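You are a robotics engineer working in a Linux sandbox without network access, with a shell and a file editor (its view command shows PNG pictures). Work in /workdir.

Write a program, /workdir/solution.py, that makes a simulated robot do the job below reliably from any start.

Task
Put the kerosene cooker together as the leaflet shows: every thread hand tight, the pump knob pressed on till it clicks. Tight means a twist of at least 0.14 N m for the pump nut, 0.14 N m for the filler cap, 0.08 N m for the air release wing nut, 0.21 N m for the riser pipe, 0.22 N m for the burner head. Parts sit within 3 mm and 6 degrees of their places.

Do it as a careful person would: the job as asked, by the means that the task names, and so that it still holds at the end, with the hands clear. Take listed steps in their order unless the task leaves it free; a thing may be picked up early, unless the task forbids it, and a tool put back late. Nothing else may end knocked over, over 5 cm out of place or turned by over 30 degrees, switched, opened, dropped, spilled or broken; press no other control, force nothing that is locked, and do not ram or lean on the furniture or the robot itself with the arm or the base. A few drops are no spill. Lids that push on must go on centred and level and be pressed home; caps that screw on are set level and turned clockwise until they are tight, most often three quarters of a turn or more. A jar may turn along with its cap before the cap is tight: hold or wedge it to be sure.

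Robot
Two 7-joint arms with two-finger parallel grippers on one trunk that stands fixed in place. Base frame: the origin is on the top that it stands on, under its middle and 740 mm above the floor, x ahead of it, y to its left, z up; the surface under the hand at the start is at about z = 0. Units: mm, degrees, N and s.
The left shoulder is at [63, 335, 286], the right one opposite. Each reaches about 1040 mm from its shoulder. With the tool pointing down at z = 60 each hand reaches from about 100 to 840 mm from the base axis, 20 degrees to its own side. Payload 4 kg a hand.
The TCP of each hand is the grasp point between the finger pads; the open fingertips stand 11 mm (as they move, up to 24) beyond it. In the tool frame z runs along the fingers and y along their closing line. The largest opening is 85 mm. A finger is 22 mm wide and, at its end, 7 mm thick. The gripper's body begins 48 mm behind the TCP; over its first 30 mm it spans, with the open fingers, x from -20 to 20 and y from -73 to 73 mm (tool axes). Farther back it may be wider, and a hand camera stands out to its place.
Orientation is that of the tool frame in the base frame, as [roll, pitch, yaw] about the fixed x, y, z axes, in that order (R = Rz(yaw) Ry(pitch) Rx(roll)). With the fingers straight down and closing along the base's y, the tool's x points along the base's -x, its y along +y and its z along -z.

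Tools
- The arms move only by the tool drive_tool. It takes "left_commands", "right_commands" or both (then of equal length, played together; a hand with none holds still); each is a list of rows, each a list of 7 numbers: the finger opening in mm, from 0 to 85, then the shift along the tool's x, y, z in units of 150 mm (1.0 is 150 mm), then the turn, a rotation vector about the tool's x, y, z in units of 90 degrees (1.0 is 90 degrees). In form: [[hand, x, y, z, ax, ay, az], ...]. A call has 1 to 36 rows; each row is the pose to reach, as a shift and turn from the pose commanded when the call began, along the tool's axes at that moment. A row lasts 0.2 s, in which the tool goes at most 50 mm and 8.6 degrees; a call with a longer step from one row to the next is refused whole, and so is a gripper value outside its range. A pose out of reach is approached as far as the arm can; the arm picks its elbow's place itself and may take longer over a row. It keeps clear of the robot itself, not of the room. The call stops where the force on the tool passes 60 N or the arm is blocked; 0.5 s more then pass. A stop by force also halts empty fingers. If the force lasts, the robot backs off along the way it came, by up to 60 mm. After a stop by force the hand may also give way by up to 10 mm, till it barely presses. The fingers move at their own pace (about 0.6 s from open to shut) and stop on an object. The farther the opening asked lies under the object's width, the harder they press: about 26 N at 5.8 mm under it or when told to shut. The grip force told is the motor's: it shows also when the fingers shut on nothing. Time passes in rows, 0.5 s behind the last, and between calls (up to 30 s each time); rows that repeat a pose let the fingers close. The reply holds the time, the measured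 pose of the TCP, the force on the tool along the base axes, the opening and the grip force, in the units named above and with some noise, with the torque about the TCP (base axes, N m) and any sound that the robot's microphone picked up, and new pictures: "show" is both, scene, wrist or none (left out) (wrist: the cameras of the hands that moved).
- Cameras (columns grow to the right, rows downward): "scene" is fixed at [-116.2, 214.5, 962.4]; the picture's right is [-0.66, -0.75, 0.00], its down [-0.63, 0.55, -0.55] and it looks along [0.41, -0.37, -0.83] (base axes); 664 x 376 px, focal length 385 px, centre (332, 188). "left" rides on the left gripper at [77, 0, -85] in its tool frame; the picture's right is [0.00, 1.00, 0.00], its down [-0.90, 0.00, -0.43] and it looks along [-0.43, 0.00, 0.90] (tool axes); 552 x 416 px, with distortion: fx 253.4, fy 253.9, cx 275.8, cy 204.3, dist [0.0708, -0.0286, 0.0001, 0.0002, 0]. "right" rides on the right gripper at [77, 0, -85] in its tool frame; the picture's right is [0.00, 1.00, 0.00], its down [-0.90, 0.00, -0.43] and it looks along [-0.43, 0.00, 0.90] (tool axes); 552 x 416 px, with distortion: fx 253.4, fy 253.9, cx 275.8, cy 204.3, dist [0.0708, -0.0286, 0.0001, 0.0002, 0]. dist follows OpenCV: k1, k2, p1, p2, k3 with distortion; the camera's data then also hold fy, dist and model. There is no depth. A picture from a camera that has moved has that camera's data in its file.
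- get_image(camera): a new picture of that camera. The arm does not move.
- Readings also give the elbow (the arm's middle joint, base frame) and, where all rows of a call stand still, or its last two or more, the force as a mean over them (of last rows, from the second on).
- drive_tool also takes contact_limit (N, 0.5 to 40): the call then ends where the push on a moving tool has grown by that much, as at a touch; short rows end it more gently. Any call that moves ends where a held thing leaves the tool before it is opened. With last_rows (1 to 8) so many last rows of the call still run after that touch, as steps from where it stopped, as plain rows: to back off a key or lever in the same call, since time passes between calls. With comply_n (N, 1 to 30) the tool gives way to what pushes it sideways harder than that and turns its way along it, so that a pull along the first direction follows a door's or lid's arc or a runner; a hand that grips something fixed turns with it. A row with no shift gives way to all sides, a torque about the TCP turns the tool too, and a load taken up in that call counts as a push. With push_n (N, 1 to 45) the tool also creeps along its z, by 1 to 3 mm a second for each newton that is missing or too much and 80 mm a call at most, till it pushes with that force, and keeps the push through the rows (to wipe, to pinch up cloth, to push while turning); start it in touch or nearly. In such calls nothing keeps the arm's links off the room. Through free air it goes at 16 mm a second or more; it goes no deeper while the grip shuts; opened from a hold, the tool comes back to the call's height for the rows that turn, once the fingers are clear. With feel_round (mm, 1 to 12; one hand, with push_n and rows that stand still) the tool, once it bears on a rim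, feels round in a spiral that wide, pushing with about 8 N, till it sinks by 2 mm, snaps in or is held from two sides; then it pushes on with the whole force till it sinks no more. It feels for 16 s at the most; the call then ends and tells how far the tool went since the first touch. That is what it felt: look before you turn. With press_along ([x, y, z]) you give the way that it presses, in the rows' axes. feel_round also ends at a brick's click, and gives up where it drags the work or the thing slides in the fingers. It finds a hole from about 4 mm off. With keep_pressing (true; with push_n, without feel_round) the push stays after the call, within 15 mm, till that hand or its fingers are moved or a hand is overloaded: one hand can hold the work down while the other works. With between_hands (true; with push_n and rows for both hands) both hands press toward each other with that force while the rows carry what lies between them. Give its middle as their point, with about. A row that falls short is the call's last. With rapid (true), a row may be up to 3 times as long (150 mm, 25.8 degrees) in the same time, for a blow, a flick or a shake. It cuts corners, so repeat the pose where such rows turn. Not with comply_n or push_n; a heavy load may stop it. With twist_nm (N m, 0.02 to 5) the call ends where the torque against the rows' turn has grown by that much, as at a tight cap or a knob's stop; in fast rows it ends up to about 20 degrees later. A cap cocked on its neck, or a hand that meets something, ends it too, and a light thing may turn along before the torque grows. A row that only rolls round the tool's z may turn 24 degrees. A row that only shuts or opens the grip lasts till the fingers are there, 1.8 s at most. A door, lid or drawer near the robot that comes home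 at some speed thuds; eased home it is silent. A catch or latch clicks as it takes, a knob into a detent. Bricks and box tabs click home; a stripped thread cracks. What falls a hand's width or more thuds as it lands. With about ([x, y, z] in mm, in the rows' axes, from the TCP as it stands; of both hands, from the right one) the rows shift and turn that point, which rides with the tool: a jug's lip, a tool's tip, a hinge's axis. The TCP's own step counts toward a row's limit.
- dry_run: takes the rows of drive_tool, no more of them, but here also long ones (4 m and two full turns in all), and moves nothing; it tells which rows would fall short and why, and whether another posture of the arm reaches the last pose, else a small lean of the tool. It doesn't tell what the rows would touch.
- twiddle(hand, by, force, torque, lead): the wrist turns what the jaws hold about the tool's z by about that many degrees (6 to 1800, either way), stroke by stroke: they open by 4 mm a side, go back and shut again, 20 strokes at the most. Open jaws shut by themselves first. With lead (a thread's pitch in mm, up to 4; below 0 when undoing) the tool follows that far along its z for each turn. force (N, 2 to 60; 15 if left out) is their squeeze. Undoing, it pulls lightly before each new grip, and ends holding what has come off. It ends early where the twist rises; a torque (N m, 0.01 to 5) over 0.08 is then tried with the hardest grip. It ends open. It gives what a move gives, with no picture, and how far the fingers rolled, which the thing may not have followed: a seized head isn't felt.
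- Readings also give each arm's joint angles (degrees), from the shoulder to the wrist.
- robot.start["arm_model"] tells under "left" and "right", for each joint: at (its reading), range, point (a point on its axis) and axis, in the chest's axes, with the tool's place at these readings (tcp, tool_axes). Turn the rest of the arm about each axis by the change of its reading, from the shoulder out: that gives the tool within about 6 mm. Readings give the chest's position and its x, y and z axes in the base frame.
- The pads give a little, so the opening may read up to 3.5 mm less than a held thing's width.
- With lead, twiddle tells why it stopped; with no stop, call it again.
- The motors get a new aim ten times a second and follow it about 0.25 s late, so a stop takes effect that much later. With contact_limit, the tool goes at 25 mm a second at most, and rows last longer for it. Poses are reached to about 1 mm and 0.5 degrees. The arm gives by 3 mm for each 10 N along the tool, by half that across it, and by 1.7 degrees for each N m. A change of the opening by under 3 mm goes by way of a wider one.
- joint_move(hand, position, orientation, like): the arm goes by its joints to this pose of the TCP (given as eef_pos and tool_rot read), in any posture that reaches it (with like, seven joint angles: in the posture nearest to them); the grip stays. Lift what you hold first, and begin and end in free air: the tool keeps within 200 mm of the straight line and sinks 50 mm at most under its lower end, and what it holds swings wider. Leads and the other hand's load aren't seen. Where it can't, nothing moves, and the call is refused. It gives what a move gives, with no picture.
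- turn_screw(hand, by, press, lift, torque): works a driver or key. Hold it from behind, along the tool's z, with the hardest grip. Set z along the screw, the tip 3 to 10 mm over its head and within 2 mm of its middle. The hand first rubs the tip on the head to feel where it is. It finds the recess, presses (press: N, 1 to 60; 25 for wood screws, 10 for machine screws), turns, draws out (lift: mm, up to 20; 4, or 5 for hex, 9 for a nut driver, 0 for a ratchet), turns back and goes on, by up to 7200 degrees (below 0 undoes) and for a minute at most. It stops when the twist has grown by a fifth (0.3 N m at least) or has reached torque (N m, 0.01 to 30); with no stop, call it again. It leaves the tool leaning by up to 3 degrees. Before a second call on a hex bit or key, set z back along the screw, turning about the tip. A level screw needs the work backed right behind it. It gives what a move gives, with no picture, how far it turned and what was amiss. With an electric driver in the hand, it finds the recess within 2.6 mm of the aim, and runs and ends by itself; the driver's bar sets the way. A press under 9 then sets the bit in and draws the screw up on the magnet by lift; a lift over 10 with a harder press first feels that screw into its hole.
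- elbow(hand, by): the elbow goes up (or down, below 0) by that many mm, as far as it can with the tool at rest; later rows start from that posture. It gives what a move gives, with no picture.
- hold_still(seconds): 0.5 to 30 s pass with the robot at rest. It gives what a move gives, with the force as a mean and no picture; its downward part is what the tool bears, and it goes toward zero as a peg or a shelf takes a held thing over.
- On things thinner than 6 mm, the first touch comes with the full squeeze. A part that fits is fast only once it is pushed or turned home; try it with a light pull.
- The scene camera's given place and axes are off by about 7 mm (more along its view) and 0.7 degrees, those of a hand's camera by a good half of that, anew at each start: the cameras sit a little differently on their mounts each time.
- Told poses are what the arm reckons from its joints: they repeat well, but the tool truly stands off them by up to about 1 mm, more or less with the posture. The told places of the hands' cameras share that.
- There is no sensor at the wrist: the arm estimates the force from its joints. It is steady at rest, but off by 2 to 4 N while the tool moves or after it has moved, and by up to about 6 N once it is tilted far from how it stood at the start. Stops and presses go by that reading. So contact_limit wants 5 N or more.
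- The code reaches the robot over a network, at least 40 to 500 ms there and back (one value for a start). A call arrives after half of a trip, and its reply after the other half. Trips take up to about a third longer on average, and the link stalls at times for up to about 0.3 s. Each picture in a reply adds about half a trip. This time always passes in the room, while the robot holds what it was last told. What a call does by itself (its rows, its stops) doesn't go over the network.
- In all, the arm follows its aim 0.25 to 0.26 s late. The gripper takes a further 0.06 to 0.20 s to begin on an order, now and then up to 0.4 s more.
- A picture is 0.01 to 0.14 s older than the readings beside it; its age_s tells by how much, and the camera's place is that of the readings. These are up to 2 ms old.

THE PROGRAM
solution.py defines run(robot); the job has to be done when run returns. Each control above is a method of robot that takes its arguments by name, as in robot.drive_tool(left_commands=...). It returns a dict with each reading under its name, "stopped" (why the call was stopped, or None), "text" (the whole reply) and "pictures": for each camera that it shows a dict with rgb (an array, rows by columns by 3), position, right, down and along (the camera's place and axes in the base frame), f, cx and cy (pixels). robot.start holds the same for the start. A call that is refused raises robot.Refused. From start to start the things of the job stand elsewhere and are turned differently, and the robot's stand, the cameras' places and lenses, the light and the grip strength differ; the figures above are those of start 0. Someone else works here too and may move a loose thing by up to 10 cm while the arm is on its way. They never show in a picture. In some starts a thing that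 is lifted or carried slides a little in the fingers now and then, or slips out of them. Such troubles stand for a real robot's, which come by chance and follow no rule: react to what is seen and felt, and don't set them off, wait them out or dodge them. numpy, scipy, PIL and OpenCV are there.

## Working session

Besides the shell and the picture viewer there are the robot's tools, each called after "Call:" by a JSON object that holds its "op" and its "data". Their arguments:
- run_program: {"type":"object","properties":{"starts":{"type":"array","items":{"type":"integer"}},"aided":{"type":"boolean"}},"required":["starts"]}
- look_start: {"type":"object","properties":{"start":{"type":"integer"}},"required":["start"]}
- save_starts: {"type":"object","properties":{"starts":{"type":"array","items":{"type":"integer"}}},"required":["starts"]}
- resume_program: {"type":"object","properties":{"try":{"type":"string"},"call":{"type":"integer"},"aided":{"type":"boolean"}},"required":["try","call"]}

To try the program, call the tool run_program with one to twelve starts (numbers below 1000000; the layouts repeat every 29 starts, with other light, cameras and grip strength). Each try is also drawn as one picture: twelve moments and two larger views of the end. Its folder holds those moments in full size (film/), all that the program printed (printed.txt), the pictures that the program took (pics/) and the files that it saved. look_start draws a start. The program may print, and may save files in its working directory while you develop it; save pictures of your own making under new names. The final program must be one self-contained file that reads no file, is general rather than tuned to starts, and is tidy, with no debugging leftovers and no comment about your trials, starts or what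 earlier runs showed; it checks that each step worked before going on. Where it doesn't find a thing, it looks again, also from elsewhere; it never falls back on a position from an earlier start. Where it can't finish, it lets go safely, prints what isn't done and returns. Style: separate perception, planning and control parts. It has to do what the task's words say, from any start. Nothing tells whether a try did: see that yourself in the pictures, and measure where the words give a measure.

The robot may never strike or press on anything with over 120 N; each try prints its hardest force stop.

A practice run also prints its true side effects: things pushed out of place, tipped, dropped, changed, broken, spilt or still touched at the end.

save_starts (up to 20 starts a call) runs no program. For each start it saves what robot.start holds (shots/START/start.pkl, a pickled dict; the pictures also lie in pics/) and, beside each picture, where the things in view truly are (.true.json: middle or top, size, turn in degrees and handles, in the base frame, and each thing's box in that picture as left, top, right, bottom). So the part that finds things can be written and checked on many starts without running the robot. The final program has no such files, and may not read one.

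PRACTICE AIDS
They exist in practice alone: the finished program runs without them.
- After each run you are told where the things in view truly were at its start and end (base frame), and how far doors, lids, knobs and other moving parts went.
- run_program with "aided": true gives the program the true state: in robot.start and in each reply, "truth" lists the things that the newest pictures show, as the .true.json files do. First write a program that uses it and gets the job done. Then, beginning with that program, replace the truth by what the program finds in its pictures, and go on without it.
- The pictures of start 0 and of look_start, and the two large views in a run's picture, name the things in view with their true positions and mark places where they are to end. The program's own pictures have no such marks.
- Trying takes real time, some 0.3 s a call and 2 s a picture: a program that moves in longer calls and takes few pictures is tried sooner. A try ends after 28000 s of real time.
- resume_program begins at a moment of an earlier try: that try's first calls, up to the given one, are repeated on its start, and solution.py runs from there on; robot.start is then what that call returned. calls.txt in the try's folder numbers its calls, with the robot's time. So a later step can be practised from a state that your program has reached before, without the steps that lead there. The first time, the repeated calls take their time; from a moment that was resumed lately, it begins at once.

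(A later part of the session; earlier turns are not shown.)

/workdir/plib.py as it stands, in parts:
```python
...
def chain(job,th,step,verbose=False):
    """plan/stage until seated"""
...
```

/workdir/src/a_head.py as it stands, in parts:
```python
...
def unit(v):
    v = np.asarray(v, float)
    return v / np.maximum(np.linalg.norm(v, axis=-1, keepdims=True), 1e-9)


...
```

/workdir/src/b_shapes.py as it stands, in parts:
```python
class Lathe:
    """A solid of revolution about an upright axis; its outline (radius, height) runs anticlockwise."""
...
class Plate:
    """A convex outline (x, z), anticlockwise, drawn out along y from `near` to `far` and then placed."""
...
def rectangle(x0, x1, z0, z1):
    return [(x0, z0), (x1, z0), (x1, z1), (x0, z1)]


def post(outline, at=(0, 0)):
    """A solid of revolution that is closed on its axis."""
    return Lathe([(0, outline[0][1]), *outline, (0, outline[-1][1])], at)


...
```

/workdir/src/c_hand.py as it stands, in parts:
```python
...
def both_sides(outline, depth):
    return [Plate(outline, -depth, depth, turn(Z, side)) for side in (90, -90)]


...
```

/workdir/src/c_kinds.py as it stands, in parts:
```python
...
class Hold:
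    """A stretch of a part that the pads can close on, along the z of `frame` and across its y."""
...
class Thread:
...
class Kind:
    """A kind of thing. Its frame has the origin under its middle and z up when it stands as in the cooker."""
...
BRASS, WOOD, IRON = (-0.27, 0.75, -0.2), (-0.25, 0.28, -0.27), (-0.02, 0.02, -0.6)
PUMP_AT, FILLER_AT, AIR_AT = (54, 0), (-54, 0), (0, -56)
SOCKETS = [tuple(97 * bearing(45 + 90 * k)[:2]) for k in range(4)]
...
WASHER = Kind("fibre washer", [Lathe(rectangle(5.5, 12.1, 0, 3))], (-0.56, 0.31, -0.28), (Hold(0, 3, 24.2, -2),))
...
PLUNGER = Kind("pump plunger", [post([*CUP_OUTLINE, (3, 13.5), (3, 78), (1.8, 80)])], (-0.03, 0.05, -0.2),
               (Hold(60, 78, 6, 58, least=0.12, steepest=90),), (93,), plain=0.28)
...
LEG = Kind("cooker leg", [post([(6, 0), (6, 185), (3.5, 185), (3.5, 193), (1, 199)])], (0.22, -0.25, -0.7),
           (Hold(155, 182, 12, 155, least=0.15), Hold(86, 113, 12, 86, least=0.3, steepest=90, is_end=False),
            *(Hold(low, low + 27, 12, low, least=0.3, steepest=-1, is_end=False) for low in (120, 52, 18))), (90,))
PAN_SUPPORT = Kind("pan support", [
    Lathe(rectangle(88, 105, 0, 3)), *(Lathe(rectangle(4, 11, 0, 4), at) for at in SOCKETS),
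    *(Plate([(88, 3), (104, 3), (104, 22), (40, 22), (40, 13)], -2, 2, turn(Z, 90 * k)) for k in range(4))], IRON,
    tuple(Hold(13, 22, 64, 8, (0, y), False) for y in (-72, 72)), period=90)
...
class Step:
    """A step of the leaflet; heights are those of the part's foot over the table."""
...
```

```bash
cd /workdir; mkdir -p old/src_pre_tidy; cp src/* old/src_pre_tidy/; awk 'length>120' src/*.py | wc -l; awk 'length>120 {print FILENAME":"FNR": "length}' src/*.py | awk -F: '{print $1}' | sort | uniq -c; cat ed.py; cat trace.py
```

```text
123
      1 src/a_head.py
      2 src/b_shapes.py
      1 src/c_hand.py
     10 src/c_kinds.py
      9 src/d_view.py
      2 src/e_calib.py
     41 src/e_find.py
      1 src/f_kin.py
      4 src/g_room.py
     13 src/i_route.py
      2 src/j_survey.py
     14 src/k_grasp.py
      1 src/l_arm.py
     12 src/m_bench.py
     10 src/n_job.py
def sub(path, old, new, count=1):
    path='/workdir/src/'+path+'.py'; s=open(path).read()
    assert old in s, (path, old)
    open(path,'w').write(s.replace(old,new,count))
def between(path, a, b, new):
    path='/workdir/src/'+path+'.py'; s=open(path).read()
    i=s.index(a); j=s.index(b,i) if b else len(s)
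    open(path,'w').write(s[:i]+new+s[j:])


# ---- dev tracing (not part of the final program) ----
import pickle as _pk, time as _time, traceback as _tb, io as _io, os as _os, resource as _res
_G = globals(); _LOG = open('log.txt', 'w'); _S = dict(t=0.0, calls=0, truth=None, kind=None, views=0); _REC = open('rec.pkl', 'wb')
np.set_printoptions(precision=1, suppress=True, linewidth=220)
def _log(*a): print('%6.1f #%d' % (_S['t'], _S['calls']), *a, file=_LOG, flush=True)
class _P(_pk.Pickler):
    def persistent_id(s, o):
        if isinstance(o, Kind): return ('kind', o.name)
        if isinstance(o, type) and _G.get(o.__name__) is o and o.__module__ == __name__: return ('class', o.__name__)
        if isinstance(o, View) and hasattr(o, 'no'): return ('view', o.no, o.lens.mount.tolist(), None if o.lens.table is None else o.lens.table.tolist())
        if o is _S.get('robot'): return ('robot',)
def _rec(*o): _P(_REC).dump(o); _REC.flush()
def _th(t): return 'None' if t is None else f'{t.kind.name[-9:]} q{t.quality:.2f} n{t.edges} {t.middle} t{tilt_of(t.pose):.1f}'
def _true(name=None):
    return [(t['centre'], t['tilt']) + ((t['yaw'],) if 'tank' in t['name'] else ()) for t in _S['truth'] or [] if t['name'] == (name or _S['kind'])] if _S['truth'] else ''
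def _wrap(owner, name, after=None, before=None):
    f = owner[name] if isinstance(owner, dict) else getattr(owner, name)
    def g(*a, **k):
        if before: before(*a, **k)
        t0 = _time.process_time(); r = f(*a, **k); _S['cpu'] = _time.process_time() - t0
        if after: after(r, *a, **k)
        return r
    owner.__setitem__(name, g) if isinstance(owner, dict) else setattr(owner, name, g)
def _noted(r, arm, reply):
    _S['t'] = reply['time_s']
    if reply.get('truth'): _S['truth'] = reply['truth']
    if reply.get('heard'): _log('HEARD', reply['heard'])
    if reply.get('stopped') and 'as much as was asked' not in reply['stopped'] and 'torque grew' not in reply['stopped']: _log('STOPPED', arm.side, reply['stopped'][:140], arm.pose[:3, 3], reply[arm.side + '_ft_force'])
    if arm.fell_short and _S.get('control') != 'elbow': _log('SHORT', [v for k, v in reply.items() if 'out of reach' in k], arm.joints)
    arm.force = reply[arm.side + '_ft_force']; _S['tw'] = _S.get('tw', [0])[-3:] + [arm.twist]
_wrap(Arm, 'note', _noted)
class _Abort(BaseException): pass
def _count(arm, control, **k):
    if _S['t'] > _CFG.get('time', 2200) or _os.path.exists('/workdir/STOP') or _S.get('setbacks', 0) > _CFG.get('setbacks', 12): raise _Abort()
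    _S['calls'] += 1; _S['control'] = control
_wrap(Arm, 'call', before=_count)
def _looked(v, arm):
    v.no = _S['views']; _S['views'] += 1; p = arm.reply['pictures'][arm.side]
    _rec('view', v.no, arm.side, {**p, 'rgb': cv2.imencode('.png', np.asarray(p['rgb']))[1].tobytes()}, v.tool, v.width, arm.reply.get('truth'), _S['t'])
_wrap(Arm, 'look', _looked)
_init = Setback.__init__
def _sb(s, m, spot=None): _init(s, m, spot); _S['setbacks'] = _S.get('setbacks', 0) + (not any(f.name == 'view_from' for f in _tb.extract_stack())); _log('SETBACK', m, spot, '<'.join(f.name for f in _tb.extract_stack()[-2::-1] if f.name != 'g').split('<carry_out')[0][:50])
Setback.__init__ = _sb
_wrap(Arm, 'follow', lambda r, arm, route: _log('  went', arm.side, arm.aim[:3, 3], len(route.postures), 'tres', route.trespass, arm.joints.round()))
_wrap(Arm, 'probe', lambda r, arm, pose, force, **k: _log('  probe', force, r, 'left %.1f' % pose_gap(arm.pose, pose, 0), 'part', (arm.pose @ arm.load.held)[:3, 3] if arm.load else '', arm.force))
_wrap(Arm, 'feel_round', lambda r, arm: _log('  felt', arm.pose[:3, 3], arm.reply['text'][-200:].replace('\n', ' ') if 0 else {k: v for k, v in arm.reply.items() if not k.startswith(('left_', 'right_', 'chest', 'text', 'pictures', 'truth', 'time'))}))
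def _recorded(name, show):
    def after(r, *a, **k): _log(' ', name, 'v%d' % (_S['views'] - 1), show(r, *a), '%.1fs' % _S['cpu'])
    _wrap(_G, name, after, lambda *a, **k: _rec('call', name, a, k))
_recorded('find_again', lambda r, views, thing, *a: f'{_th(r)} moved {r.middle - thing.middle if r else 0} {_true()}')
_recorded('find_in_hand', lambda r, view, kind, held, *a: f'q{r.quality:.2f} n{r.edges} d{(r.pose - held)[:3, 3]} r{rotation_vector(r.pose @ inverse(held))} at {carry(view.tool @ r.pose, kind.middle)} {_true()}')
_recorded('find_cooker', lambda r, view, tank, *a: f'q{r.quality:.2f} n{r.edges} d{(r.pose - tank)[:3, 3]} at {r.pose[:3, 3]} {heading(r.pose[:3, 0]):.1f} {_true("cooker tank")}')
_recorded('find_on_cooker', lambda r, view, kind, seat, *a: f'{_th(r)} d{(r.pose - seat)[:3, 3]} {_true()}')
_wrap(_G, 'find_large', lambda r, *a: _log('  large', _th(r), '%.1fs' % _S['cpu']))
_wrap(_G, 'find_stray_rod', lambda r, *a: _log('  stray', _th(r), '%.1fs' % _S['cpu']))
_wrap(_G, 'find_rods', lambda r, *a: _log('  rods', [_th(t) for t in r]))
_wrap(_G, 'find_small', lambda r, *a: _log('  small %.1fs' % _S['cpu'], *('\n      ' + _th(t) for t in r)))
_wrap(Planner, 'choose', lambda p, pl, *a: _log('  plan', p and ('LR'[pl.linkages.index(p.linkage)], round(p.cost, 1), 'lean %.0f' % tilt_of(p.grip.pose @ turn(X, 180)), None if p.spot is None else (p.spot[:3, 3], round(tilt_of(p.spot)))), '%.1fs' % _S['cpu']))
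_wrap(Job, 'lift', lambda r, job, arm, *a: _log('  lifted', arm.width, arm.squeeze, arm.load.held[:3, 3]))
_wrap(Screwing, 'stroke', lambda r, s, *a: _log('  stroke %.0f/%.0f' % (s.turned, s.needed), 'RESISTED' if r else '', 'twist %.2f' % (_S['tw'][-2] - _S['tw'][-1]), s.arm.pose[:3, 3], s.arm.joints[[2, 6]]))
_wrap(Bench, 'search', before=lambda b, kind, spot=None: _log('SEARCH', kind.name, spot))
_wrap(Bench, 'scrutinise', lambda r, b, t, *a: _log('  scrutiny', _th(t), '->', _th(r), r and len(r.views), _true(t.kind.name)))
_wrap(_G, 'follow_up', lambda r, view, t, *a: _log('  followed', _th(r), r and len(r.views)))
def _drop(job, arm, step):
    k = str(STEPS.index(step)); how = _CFG.get('drop', {}).pop(k, None)
    if how is None: return
    tank = job.bench.tank.middle; p = arm.aim[:3, 3]; goal = p + (tank - p) * [1, 1, 0] * how[0]; goal[2] = how[1]
    job.bench.travel(arm, pose_of(goal, arm.aim[:3, :3]) @ turn(Y, (how + [0])[2])); w = arm.opening; load, arm.load = arm.load, None; _log('  FORCED DROP', arm.aim[:3, 3])
    arm.drive([arm.aim] * 2, load.grip.hold.width + 12); arm.load = load; arm.grip(w)
_wrap(Job, 'insert', before=_drop)
def _lose(r, s, *a):
    k = str(STEPS.index(s.step)); n = _CFG.get('lose', {}).get(k)
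    if n is not None and s.turned > n:
        del _CFG['lose'][k]; _log('  FORCED LOSS'); s.arm.load = None; s.arm.grip(s.opening); raise Setback('forced loss', s.frame[:3, 3])
_wrap(Screwing, 'take_hold', _lose)
def _step(job, step):
    _S['kind'] = step.kind.name; _log('==', step.kind.name, 'cpu %.0f' % _time.process_time(), 'mem %d' % (_res.getrusage(_res.RUSAGE_SELF).ru_maxrss // 1024), _time.strftime('%H:%M:%S'))
    b = _io.BytesIO(); keep = [(a.reply, a.sounds) for a in job.bench.arms]
    for a in job.bench.arms: a.reply = None
    _P(b).dump(job); _rec('state', STEPS.index(step), _S['calls'], b.getvalue())
    for a, (r, s) in zip(job.bench.arms, keep): a.reply = r
_wrap(Job, 'carry_out', before=_step)
import json as _js
_ALL = _js.load(open('/workdir/devcfg.json')); _CFG = {**_ALL.get('all', {}), **_ALL.get(_os.getcwd().split('start')[-1], {})}
ATTEMPTS = _CFG.get('attempts', ATTEMPTS)
def _yaw(arm):
    arm.drive([arm.aim], show='wrist'); return [(t['name'][-5:], t['yaw'], t['foot_top_z']) for t in _S['truth'] or [] if t['name'] in (_S['kind'], 'cooker tank', 'riser pipe')]
def _measure(r, s):
    if not _CFG.get('measure') or not s.hold.is_round or abs(s.grip[2, 2]) < 0.999: return
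    arm = s.arm; s.take_hold(s.first); arm.load = None; arm.grip(s.hold.width + 7); _log('  MEASURE', _yaw(arm), heading(arm.pose[:3, 0]))
    for tq in (s.step.thread.tight, s.step.thread.tight + 0.1):
        rep = arm.call('twiddle', hand=arm.side, by=20, torque=tq, lead=1.5); arm.aim, arm.opening = arm.pose, arm.width
        _log('  MEASURE', tq, rep['stopped'], rep.get('fingers rolled'), rep.get('strokes'), 'hd %.0f' % heading(arm.pose[:3, 0]), arm.width, _yaw(arm))
_wrap(Screwing, 'tighten', _measure)
class _U(_pk.Unpickler):
    def persistent_load(s, p):
        return {'kind': lambda: next(k for k in _G.values() if isinstance(k, Kind) and k.name == p[1]), 'class': lambda: _G[p[1]], 'robot': lambda: _S['robot'], 'view': lambda: _view(*p[1:])}[p[0]]()
    def find_class(s, m, n): return _G[n] if n in _G and isinstance(_G[n], type) and _G[n].__module__ == __name__ else super().find_class(m, n)
def _view(no, mount, table):
    _, _, side, p, tool, width, *_ = _S['old'][no]; lens = Lens(np.array(mount)); lens.table = None if table is None else np.float32(table)
    v = View({**p, 'rgb': cv2.imdecode(np.frombuffer(p['rgb'], np.uint8), 1)}, lens, tool, width).mask_fingers(); v.no = no; return v
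def _resumed(robot, folder, index):
    f = open(f'/workdir/runs/{folder}/rec.pkl', 'rb'); _S['old'] = {}
    while True:
        r = _U(f).load()
        if r[0] == 'view': _S['old'][r[1]] = r; _rec(*r); _S['views'] = r[1] + 1
        if r[0] == 'state' and r[1] == index: break
    job = _U(_io.BytesIO(r[3])).load(); _S['calls'] = r[2]; del _S['old']
    for a in job.bench.arms: a.note(robot.start)
    return job
def _dev(robot):
    if 'resume' in _CFG: job = _resumed(robot, _CFG['resume'], _CFG['steps'][0])
    else: job = Job(robot); job.bench.survey()
    for k in _CFG['steps']:
        try: job.carry_out(STEPS[k]); _log('DONE', STEPS[k].kind.name)
        except Impasse as e: _log('IMPASSE', e)
    job.stand_clear()
_run = run
def run(robot):
    _S['robot'] = robot; _log('pid', _os.getpid(), _os.getcwd(), _time.strftime('%H:%M:%S'))
    try: (_dev if 'steps' in _CFG else _run)(robot)
    except _Abort: _log('ABORT'); print('watchdog')
    except BaseException: _log(_tb.format_exc()); raise
    finally: _log('END cpu %.0f' % _time.process_time(), _time.strftime('%H:%M:%S'))
```

```bash
cd /workdir; awk 'length>120 {print FILENAME":"FNR}' src/*.py | sed 's/src\///' | tr '\n' ' '
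```

```text
a_head.py:67 b_shapes.py:58 b_shapes.py:97 c_hand.py:19 c_kinds.py:27 c_kinds.py:96 c_kinds.py:112 c_kinds.py:118 c_kinds.py:120 c_kinds.py:122 c_kinds.py:127 c_kinds.py:129 c_kinds.py:171 c_kinds.py:174 d_view.py:96 d_view.py:97 d_view.py:124 d_view.py:150 d_view.py:151 d_view.py:154 d_view.py:161 d_view.py:162 d_view.py:204 e_calib.py:9 e_calib.py:22 e_find.py:35 e_find.py:44 e_find.py:52 e_find.py:61 e_find.py:75 e_find.py:108 e_find.py:119 e_find.py:135 e_find.py:150 e_find.py:155 e_find.py:158 e_find.py:161 e_find.py:162 e_find.py:201 e_find.py:215 e_find.py:220 e_find.py:227 e_find.py:249 e_find.py:257 e_find.py:267 e_find.py:270 e_find.py:291 e_find.py:294 e_find.py:302 e_find.py:307 e_find.py:308 e_find.py:334 e_find.py:337 e_find.py:338 e_find.py:373 e_find.py:399 e_find.py:409 e_find.py:414 e_find.py:416 e_find.py:420 e_find.py:441 e_find.py:450 e_find.py:451 e_find.py:453 e_find.py:475 e_find.py:484 f_kin.py:29 g_room.py:81 g_room.py:82 g_room.py:83 g_room.py:84 i_route.py:3 i_route.py:50 i_route.py:55 i_route.py:59 i_route.py:70 i_route.py:78 i_route.py:97 i_route.py:98 i_route.py:102 i_route.py:105 i_route.py:106 i_route.py:114 i_route.py:133 j_survey.py:32 j_survey.py:33 k_grasp.py:1 k_grasp.py:74 k_grasp.py:85 k_grasp.py:95 k_grasp.py:103 k_grasp.py:136 k_grasp.py:138 k_grasp.py:152 k_grasp.py:165 k_grasp.py:185 k_grasp.py:192 k_grasp.py:204 k_grasp.py:207 k_grasp.py:208 l_arm.py:86 m_bench.py:43 m_bench.py:44 m_bench.py:47 m_bench.py:120 m_bench.py:160 m_bench.py:163 m_bench.py:170 m_bench.py:199 m_bench.py:220 m_bench.py:226 m_bench.py:228 m_bench.py:255 n_job.py:17 n_job.py:47 n_job.py:97 n_job.py:99 n_job.py:101 n_job.py:168 n_job.py:205 n_job.py:254 n_job.py:281 n_job.py:323 
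```

```bash
cd /workdir; cat > tidy1.py <<'EOF'
import re,sys
EDITS = r'''
@a_head 67
        candidates = (vector + 360 * k * unit(vector) for k in (0, -1, 1))
        chain.append(min(candidates, key=lambda v: np.linalg.norm(v - chain[-1])))
@b_shapes 58
        qa, qb, qc = [(u[:, :2] * v[:, :2]).sum(1, keepdims=True) for u, v in ((d, d), (p, d), (p, p))]
@b_shapes 97
                              np.tile(unit(run), (count, 1)),
                              np.tile(unit(self.normals[f] + self.normals[g]), (count, 1))))
@c_hand 18-20
    finger = [(y, tip - 38), (y + 14, tip - 38), (y + 12, tip - 14), (y + 7, tip), (y, tip)]
    links = [(5, -78), (wide, -78), (wide, -62), (y + 31, tip - 46), (y + 13, tip - 35), (y + 1, tip - 38)]
    return both_sides(finger, 11) + both_sides(links, 20) + [Plate(rectangle(-20, 20, -78, -48), -38, 38)]
@c_kinds 27
    colour: tuple               # logarithms of green / red and green / blue, and of brightness against the table
@c_kinds 96
    post([(70, 10), (80, 14), (84, 20), (85, 28), (85, 50), (83.5, 57), (79, 63), (70, 68), (50, 73), (25, 76),
          (1, 77)]),
@c_kinds 112-136
WING_NUT = Kind("air release wing nut", [post([(6.5, 0), (6.5, 13)]), Plate(rectangle(-12.6, 12.6, 13, 28), -2, 2)],
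                BRASS, (Hold(14, 28, 4, 14, is_round=False), Hold(14, 28, 25.2, 1.5, (90, 0), False, 0.12, -1)),
                (0, 100), 180)
FILLER_CAP = Kind("filler cap", [Lathe([(0, 10), (12, 10), (12, 0), (17.3, 0), (17.3, 14), (14.1, 17), (0, 17)])],
                  (-1.0, 0.1, -0.7), (Hold(0, 14, 34.6, 4),), (0, 90, 180))
PUMP_NUT = Kind("pump nut", [Lathe([(3.1, 10), (11, 10), (11, 0), (15.9, 0), (15.9, 15), (3.1, 15)])],
                BRASS, (Hold(0, 15, 31.8, 3),), (0, 90, 180))
KNOB = Kind("pump knob", [post([(4, 8), (4, 0), (7.6, 0), (7.6, 8.7), (13, 12.3), (13, 20.3), (9.1, 25)])],
            (-0.02, 0.02, -0.76), (Hold(12.3, 20.3, 26, 9),), (0, 68, 90, 180))
RISER = Kind("riser pipe",
             [post([(13.6, 0), (13.6, 14), (6.7, 14), (6.7, 46.8), (10.4, 46.8), (10.4, 50), (4.4, 50), (4.4, 63)])],
             BRASS, (Hold(0, 14, 27.2, 3),), (0, 94))
DISH = Kind("priming dish", [Lathe([(5.6, 0), (25, 0), (26, 12.7), (24.5, 12.7), (23.6, 2.7), (5.6, 2.7)])],
            (-0.54, 0.39, -0.4), (Hold(0, 13, 52, 2),), (0, 180))
HEAD = Kind("burner head", [post([(11.6, 0), (11.6, 16), (7, 19)]),
                            post([(24.8, 35.6), (24.8, 46.2), (22.3, 46.2), (22.3, 39), (9.1, 39), (9.1, 52.2)])],
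            (-0.2, 0.32, -0.4), (Hold(36, 46, 50, 32),), (0, 71, 162), filling=(post([(10, 18), (17, 25), (17, 36)]),))
INNER_CAP = Kind("inner burner cap",
                 [Lathe([(0, 18), (9.7, 18), (9.7, 0), (13.5, 0), (13.5, 18.4), (8, 20.3), (0, 21)])],
                 (0.04, 0.0, -0.13), (Hold(0, 18.4, 27, 9),), (0, 90, 180), polished=True)
OUTER_CAP = Kind("outer burner cap", [Lathe([(0, 25), (18, 25), (18, 0), (21, 0), (20.2, 25.6), (12, 28.3), (0, 29)])],
                 IRON, (Hold(0, 26, 42, 12),), (0, 90, 180))
@c_kinds 170-175
STEPS = (
    Step(WASHER, (0, 0), 94, 86),
    Step(PLUNGER, PUMP_AT, 113, 78),
    Step(WING_NUT, AIR_AT, 93, 86, Thread(6.0, 1.0, 0.08)),
    Step(FILLER_CAP, FILLER_AT, 95, 86, Thread(4.5, 1.5, 0.14)),
    Step(PUMP_NUT, PUMP_AT, 158, 104, Thread(4.5, 1.5, 0.14)),
    Step(KNOB, PUMP_AT, 158, 149),
    Step(RISER, (0, 0), 94, 89, Thread(4.5, 1.5, 0.21)),
    Step(DISH, (0, 0), 152, 139),
    Step(HEAD, (0, 0), 152, 141, Thread(4.58, 1.5, 0.22)),
    Step(INNER_CAP, (0, 0), 193, 181),
    Step(OUTER_CAP, (0, 0), 202, 181),
    *(Step(LEG, at, 75, 30) for at in SOCKETS),
    Step(PAN_SUPPORT, (0, 0), 229, 216))
'''
EOF
grep -n "OUTER_CAP = \|^LEG = \|^WING_NUT = \|^STEPS\|Step(PAN" src/c_kinds.py; sed -n 16,21p src/c_hand.py; for f in d_view e_calib e_find f_kin g_room i_route j_survey k_grasp l_arm m_bench n_job; do awk -v f=$f 'length>120 {print "@"f" "FNR; print}' src/$f.py; done
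```

```text
112:WING_NUT = Kind("air release wing nut", [post([(6.5, 0), (6.5, 13)]), Plate(rectangle(-12.6, 12.6, 13, 28), -2, 2)], BRASS,
129:OUTER_CAP = Kind("outer burner cap", [Lathe([(0, 25), (18, 25), (18, 0), (21, 0), (20.2, 25.6), (12, 28.3), (0, 29)])], IRON,
131:LEG = Kind("cooker leg", [post([(6, 0), (6, 185), (3.5, 185), (3.5, 193), (1, 199)])], (0.22, -0.25, -0.7),
170:STEPS = (Step(WASHER, (0, 0), 94, 86), Step(PLUNGER, PUMP_AT, 113, 78),
175:         *(Step(LEG, at, 75, 30) for at in SOCKETS), Step(PAN_SUPPORT, (0, 0), 229, 216))
    """The fingers, their links and the palm, in the tool's frame."""
    y, tip, wide = width / 2, fingertip(width), 62 + width / 8
    return (both_sides([(y, tip - 38), (y + 14, tip - 38), (y + 12, tip - 14), (y + 7, tip), (y, tip)], 11)
            + both_sides([(5, -78), (wide, -78), (wide, -62), (y + 31, tip - 46), (y + 13, tip - 35), (y + 1, tip - 38)], 20)
            + [Plate(rectangle(-20, 20, -78, -48), -38, 38)])

@d_view 96
        level = (cv2.GaussianBlur(bare * bright[::8, ::8], (0, 0), 7) + 0.01 * np.median(bright)) / (cv2.GaussianBlur(bare, (0, 0), 7) + 0.01)
@d_view 97
        return np.dstack([self.tint - self.lens.table + TABLE_TINT, bright - cv2.resize(level, bright.shape[::-1])]).astype(np.float32)
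@d_view 124
    """A body's visible edge points and outward directions (in its own frame), and their pixels and normals in the picture."""
@d_view 150
    """How well a polished part stands out from plain ground, grey where it mirrors the room, at each of some poses near the given one."""
@d_view 151
    (points, normals), eye, body = [values[::5] for values in kind.skin], carry(inverse(pose), view.eye), [(kind.solids, np.eye(4))]
@d_view 154
    mirror = points[(facing[:, 0] > 0.2) & ((2 * facing * normals - sight) @ pose[2, :3] > 0.25) & ~hidden(points + 0.3 * normals, eye, body)]
@d_view 161
    ground, grey = np.median(around, axis=1, keepdims=True), np.exp(-0.5 * (np.linalg.norm(inside, axis=-1) / 0.16) ** 2)
@d_view 162
    return (grey * contrast(inside, ground)).mean(1) - np.minimum(contrast(around, ground), contrast(around, WOOD[:2]) + 0.1).mean(1)
@d_view 204
                                   for (view, _, pose, _), (points, outward, normals, goal, _) in zip(scene(trial[:-1]), found)])
@e_calib 9
    match = sum(edge_match(view, pads(view.width), view.tool, shifted(view.tool, -offsets @ view.tool[:3, :3].T), (), 6)[0]
@e_calib 22
    fit = fit_edges(lambda v: [(view, TANK.solids, remounted(view, nudge(v[3:]), moved(v)), blockers(view, TANK, tank, scenery)) for view in views],
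@e_find 35
        """The mean of a measure over the views, in which the lower values count more: what one view hides, another shows."""
@e_find 44
        filled = np.where(shown[..., None], colours, colours[tuple(ndimage.distance_transform_edt(~shown, return_indices=True)[1])])
@e_find 52
        """The two poses in which the outline of a large thing best covers its colour, and nothing else of that colour."""
@e_find 61
            score = cv2.filter2D(alike, -1, np.float32(inside / inside.sum() - 0.7 * rim / rim.sum()), borderType=cv2.BORDER_CONSTANT)
@e_find 75
            floor[thing.kind.solids[0].distance(carry(inverse(thing.pose), points) * [1, 1, 0] + Z) < 0] = thing.kind.height
@e_find 108
        worth = {view: value * min(1.0, 0.6 + angle_between(view.eye - points.mean(0), chosen[-1].eye - points.mean(0)) / 60)
@e_find 119
    sums, counts = zip(*(edge_match(view, kind.solids, pose, trials, blockers(view, kind, pose, scenery), spacing) for view in views))
@e_find 135
        seen[seen] = ~hidden((points + 0.3 * normals)[seen], view.eye, [(kind.solids, pose), *blockers(view, kind, pose, scenery)])
@e_find 150
    fit = fit_edges(lambda values: [(view, kind.solids, moved(values), front[view]) for view in views], np.zeros(6), slack, sigmas)
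@e_find 155
    """The thing at its fitted pose; its quality joins what its edges and its colour say, and whether it could lie there."""
@e_find 158
        colour = np.clip(0.2 + 1.35 * np.mean([sheen_match(view, kind, pose, pose[None])[0] for view in views]), 0.2, 1.15)
@e_find 161
    sunk = np.mean(floor_under(carry(pose, kind.hull), scenery) > carry(pose, kind.hull)[:, 2] + 5) if kind in SMALL_PARTS else 0
@e_find 162
    return Thing(kind, pose, colour * fit.support * fit.count / (fit.count + 15) * (0.75 if sunk > 0.1 else 1), fit.count)
@e_find 201
    return likeliest(appraise(views, kind, pose, scenery, slack) for pose, match in trials[:3] if match > max(0.1, 0.75 * trials[0][1]))
@e_find 215
    height, spins = {TANK: (55, span(180, 6)), BOARD: (8, span(6, 2)), RACK: (38, span(6, 2)), PAN_SUPPORT: (4, span(45, 5))}[kind]
@e_find 220
            pose = max((slide_to_edges(seen[:3], kind, pose @ turn(Z, spin), 18, scenery) for spin in spins), key=lambda trial: trial[1])[0]
@e_find 227
    return any(cdist([thing.pose[:3, 3]], carry(rack.pose, RACK_HOLES)).min() < 10 for rack in scenery if rack.kind is RACK)
@e_find 249
    """What stands in each hole of the rod holder; where the pictures don't show that, what did earlier, or else perhaps a leg."""
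@e_find 257
            rods += [old for old in earlier if old.kind in RODS and flat_distance(old.middle, foot) < 20] if unmoved else [Thing(LEG, shift(*foot), 0.0)]
@e_find 267
        self.others = cKDTree(np.concatenate([thing.points for thing in scenery if thing.quality > 0 and thing.kind not in (BOARD, RACK)]))
@e_find 270
            self.maps[view] = np.float32(np.dstack([slender, cv2.GaussianBlur(slender * likeness(view.colour, RODS[kind].colour), (0, 0), 2.5)]))
@e_find 291
            rays = np.stack([view.on_plane(tops, height) for height in np.arange(5, min(0.7 * self.length, view.eye[2] - 30), 2)], 1)
@e_find 294
        scores = self.agreement(points)[:, 1] * self.is_new(points) * (np.linalg.norm(points[:, :2] - middle[:2], axis=1) < radius)
@e_find 302
        """The middle and direction of the best stretch of a rod's length through a point that rests on something with both halves."""
@e_find 307
        rests = ndimage.minimum_filter1d(np.minimum(self.known.query(points, distance_upper_bound=12)[0], points[..., 2]), 5, axis=1) < 12
@e_find 308
        scores = ndimage.uniform_filter1d(scores, 13, axis=1, mode="constant") * np.roll(rests, 4, axis=1) * np.roll(rests, -4, axis=1)
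@e_find 334
    pose = max((slide_to_edges(views, kind, middle @ turn(Z, spin) @ inverse(middle) @ pose, 10, scenery) for spin in span(6, 3)),
@e_find 337
    match = sum(edge_match(view, kind.solids, pose, trials, blockers(view, kind, pose, scenery), 1.5)[0] for view in views)
@e_find 338
    return appraise(views, kind, trials[np.argmax(match)], scenery, [3, 3, free, free, free, 3], RODS[kind], sigmas=(4, 2.5, 1.5, 1, 0.8))
@e_find 373
        spots = [cell for _, cell in sorted(peaks, key=lambda peak: -peak[0] * plausibility(kind, peak[1]) ** 2) if is_open(cell)]
@e_find 399
    return [Thing(STAND, pose_of((*thing.middle[:2], BOARD.height), board.pose[:3, :3])) for board in scenery if board.kind is BOARD]
@e_find 409
        return likeliest([same, same.quality < SURE and len(views) > 1 and find_stray_rod(views, kind, thing.middle, kind.radius + 20, scenery)])
@e_find 414
        if not thing.is_level or likeliest([same, rival]).quality < SURE + 0.1 or 0 < board_edge(kind, thing.middle, scenery)[0] < 1:
@e_find 416
    return rival if rival and rival.evidence > same.evidence * (1 + 0.7 * np.clip(thing.quality - LIKELY, 0, 0.35)) else same
@e_find 420
    """The part as a new near view shows it, along with the earlier ones unless it was moved since; None if it is gone."""
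@e_find 441
        fit = fit_edges(lambda v: [(view, kind.solids, view.tool @ nudge(v) @ pose, front)], np.zeros(6), slack, (2, 1.2, 0.8, 0.8), swell=0.3)
@e_find 450
    slid = appraised(shifted(held, np.outer(np.arange(0 if kind in RODS else -3, 16, 0.5), down)), [0.2, 0.3, 0.8, lean, lean, lean])
@e_find 451
    turned = appraised(np.array([shift(x, 0, z) @ turn(Y, angle) @ held for x, z, angle in pivots]), [1, 0.3, 1, lean, 1, lean])
@e_find 453
    handicaps = {steady: 0.02 if kind is LEG else 0, slid: 0 if kind is LEG else 0.5 * chance, turned: 0.2 if kind in RODS else 1.2 * chance}
@e_find 475
            trials = [slide_to_edges([view], TANK, shift(*spot) @ tank @ turn(Z, spin), 14, []) for spot in spots for spin in turns]
@e_find 484
        sums, counts = zip(*(edge_match(view, kind.solids, pose, trials, blockers(view, kind, seat, scenery), 3) for view in views))
@f_kin 29
        lean = math.atan2(out, reach[2]) - math.atan2(self.fore * math.sin(bend), self.upper + self.fore * math.cos(bend))
@g_room 81
        tall = ndimage.binary_dilation(ndimage.binary_opening(self.heights.reshape(self.SHAPE) >= 150, np.ones((9, 9)))).ravel()
@g_room 82
        taken = cKDTree(np.concatenate([self.feet, *(thing.points for thing in self.things if thing.kind not in (BOARD, STAND)
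@g_room 83
                                                     and thing.quality > LIKELY - 0.1 * (thing.kind not in SMALL_PARTS))])[:, :2])
@g_room 84
        return lambda spot: (self.inland[self.index(spot)] > -15 and not tall[self.index(spot)] and taken.query(spot[:2])[0] > 5
@i_route 3
MAST = np.concatenate([beads([(0, 0, 0), (0, 0, 110)]) + 30 * bearing(60 * k) for k in range(6)] + [beads([(0, 0, 110), (-190, 0, 900)])])
@i_route 50
    goals = (posture(linkage, hand_down(linkage.foot + out * bearing(side) + CRUISE * Z, side)) for side in sides for out in (420, 300))
@i_route 55
    """Sets of postures that lead from one end of a route up or back, and on to a comfortable place at cruising height."""
@i_route 59
    easy = linkage.solve(hand_down(linkage.foot + unit(out) * np.clip(np.linalg.norm(out), 300, 480) + cruise * Z, heading(out)))
@i_route 70
    return parallel and (math.hypot(*way[:2]) < 10 or np.linalg.norm(way) < 110) or change[:6].max() < 15 and change[6] < 40
@i_route 78
        yield Posture(joints, a.pose @ nudge(share * np.r_[way[:3, 3], rotation_vector(way)]) if goes_straight(a, b) else linkage.bones(joints)[1])
@i_route 97
        gaps, spare, trespass = room.gaps(points, 30), robot_gap(linkage, here.joints, width, others), room.trespass(points)
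@i_route 98
        return np.array([gaps.min(), spare, trespass, ((1 - gaps / 30) ** 2).sum() + max(0.0, 1 - spare / 20) + 0.3 * trespass])
@i_route 102
        """How often a leg is blocked, how far it trespasses, and its cost; near an end it may be as tight as that is."""
@i_route 105
        blocked = (gaps < np.clip(gap, 0 if goes_straight(a, b) else 6, 12)) | (spares < min(margins(start)[1] - 3, -15))
@i_route 106
        return np.array([blocked.sum(), np.maximum(0, trespasses - margins(start)[2]).sum(), costs.sum() + 1000 * blocked.sum() + 0.3])
@i_route 114
            best, least = Route([step for leg in legs for step in gentle_steps(linkage, *leg)], total[0] > 0, total[1]), total[2]
@i_route 133
    count = max(1, math.ceil(np.linalg.norm(way) / pace), math.ceil(np.linalg.norm(twist) / (ROW_ROLL if rolls_only else ROW_TURN)))
@j_survey 32
        cluttered = thorough | (ndimage.maximum_filter(self.room.ceiling.reshape(self.room.SHAPE), 3).ravel()[self.picked] > 0)
@j_survey 33
        worth = near * np.where(self.counts == 0, inland > -120, cluttered * (inland > 0) * (self.counts < 4) * 2 / (1 + self.counts))
@k_grasp 1
LEANS = (0, *(side * lean for lean in (8, 16, 25, 35, 42, 50, 58, 75, 90, 122, 130, 138, 145, 165) for side in (-1, 1)), 180)
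@k_grasp 74
        return max(60, self.room.height_around(part[:3, 3], kind.radius + 100) + 25 - carry(part, kind.hull)[:, 2].min())
@k_grasp 85
            spare = max(spare, min(robot_gap(linkage, end.joints, width, others) for end in (here, back))) if spare < 25 else spare
@k_grasp 95
        return (3 / (1 + clear) + max(0.0, 1 - spare / 25) + 0.1 * room.trespass(np.concatenate([hand, carry(back.pose, hand_points(width))]))
@k_grasp 103
        tips = np.array([carry(grip.pose, np.concatenate([pad.corners for pad in pads(hold.width)])) for grip in ways]).reshape(-1, 3)
@k_grasp 136
        awkward = [np.maximum(0, np.abs(np.linalg.norm(cells - arm.foot[:2], axis=1) - 440) - 130) for arm in (linkage, *finishers)]
@k_grasp 138
        worth = np.minimum(room, 80 + thing.kind.radius) - awkward[0] - np.min(awkward[1:], axis=0) - 0.02 * cdist(cells, [thing.middle[:2]])[:, 0]
@k_grasp 152
            costs = [cost for linkage, hold, side in itertools.product(self.linkages, thing.kind.holds, (1, -1)) if hold.steepest > 0
@k_grasp 165
                cost = abs(tilt) / 30 + 0.2 * rank + max(0.0, slant - 35) / 20 + 2 * abs(axes[:2, 2] @ unit(spot - linkage.foot[:2]))
@k_grasp 185
            self.made_way[linkage] = [skeleton(other, goal.joints)[0] for goal in parkings(self.room, other, linkage)[::7]] or [column(other)]
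@k_grasp 192
            able = ([arm for arm in self.linkages if seating(arm, grip) < math.inf] for lean in LEANS[:7] for grip in grips(kind.holds[0], lean)[:1])
@k_grasp 204
                        best = min(best, Plan(cost + direct + seating(linkage, grip), linkage, grip, part), key=lambda plan: plan.cost)
@k_grasp 207
                                          self.stowing(linkage, grip, kind, holes if direct < math.inf else []), key=lambda entry: entry[0])
@k_grasp 208
                        best = min(best, Plan(cost + staged + extra, linkage, grip, part, spot), key=lambda plan: plan.cost)
@l_arm 86
            commands = np.c_[openings, [step[:3, 3] / 150 for step in steps], unwrapped(map(rotation_vector, steps)) / 90]
@m_bench 43
        goals = [goal for goal in parkings(self.room, arm.linkage, self.partner(arm).linkage) if crowding(goal.joints) < wanted]
@m_bench 44
        self.park(arm, sorted(goals, key=lambda goal: crowding(goal.joints) + abs(goal.joints[0] - arm.joints[0]) / 300))
@m_bench 47
        """Bring a tool to a pose, with the other arm out of the way; only a daring move may graze what no picture showed."""
@m_bench 120
                view = all(abs(wrapped(side - other)) > 65 for other in sides) and self.view_from(arm, hand_down(stand, side))
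@m_bench 160
            stale = self.loose(kind) + [rod for rod in self.loose(*RODS) if kind is RACK and in_rack(rod, self.room.things)]
@m_bench 163
            if found and found.quality > np.clip(0.8 * max((thing.quality for thing in stale), default=0), DOUBTFUL, LIKELY):
@m_bench 170
        for thing in find_small(views, Chart(views, middle, radius), kinds, self.room.things, self.room.open_ground(), self.mirages):
@m_bench 199
        """The small part that was listed from some pictures; if a near look refutes it, the next best takes its place."""
@m_bench 220
        return found if found and credible(found) and flat_distance(found.middle, middle) < radius + kind.radius else None
@m_bench 226
        coverage, views, stages = Coverage(self.room, self.cameras, []), [], [(self.tank.middle, 650, 12), (self.tank.middle, 800, 8)]
@m_bench 228
            views, stages = list(itertools.islice(self.views_around(spot, 210), 2)), [(spot, 150, 0), (spot, 330, 5), *stages]
@m_bench 255
        found = find_cooker(view, self.tank.pose, [(thing.kind, place) for thing, place in self.fitted.items()], in_front)
@n_job 17
        self.arm, self.goal = self.bench.arms[0], self.bench.arms[0].aim    # the arm that worked last, and where it was sent
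@n_job 47
        if max(flat_distance(point, self.seat_of(step)[:3, 3]) for point in (lost, self.arm.aim[:3, 3])) < 50 + step.kind.radius:
@n_job 97
            raise Setback("the fingers didn't close on it" if arrived else "the hand met something on the way to it", thing.middle)
@n_job 99
        arm.load = Load(thing.kind, grip, shift(*(held - inverse(grip.pose))[:3, 3] * [1, 0, 1]) @ inverse(grip.pose), part)
@n_job 101
        arm.glide((raised(arm.linkage, tool, self.planner.lift_needed(thing.kind, part)) or self.planner.stand_off(arm.linkage, tool)).pose, 20)
@n_job 168
        self.bench.count_as_fitted(seen if seen.quality > LIKELY and seated else Thing(step.kind, self.seat_of(step) @ turn(Z, spin)))
@n_job 205
            cost, spin, sweep = self.planner.seating(arm.linkage, Grip(load.grip.hold, inverse(load.held), 1) if slid else load.grip, step, tank.pose)
@n_job 254
            for view in itertools.chain(at_hand, self.bench.views_around(expected.middle, step.seat + step.kind.height + 70)):
@n_job 281
        self.frame = shift(*(arm.aim @ arm.load.held)[:3, 3]) @ turn(Z, heading((arm.aim @ arm.load.held)[:3, 0]) - spin)
@n_job 323
            resisted = self.stroke(max(self.last, self.angle - sweep), self.step.thread.tight + 0.06 if overdue else FIRM_TWIST)
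```

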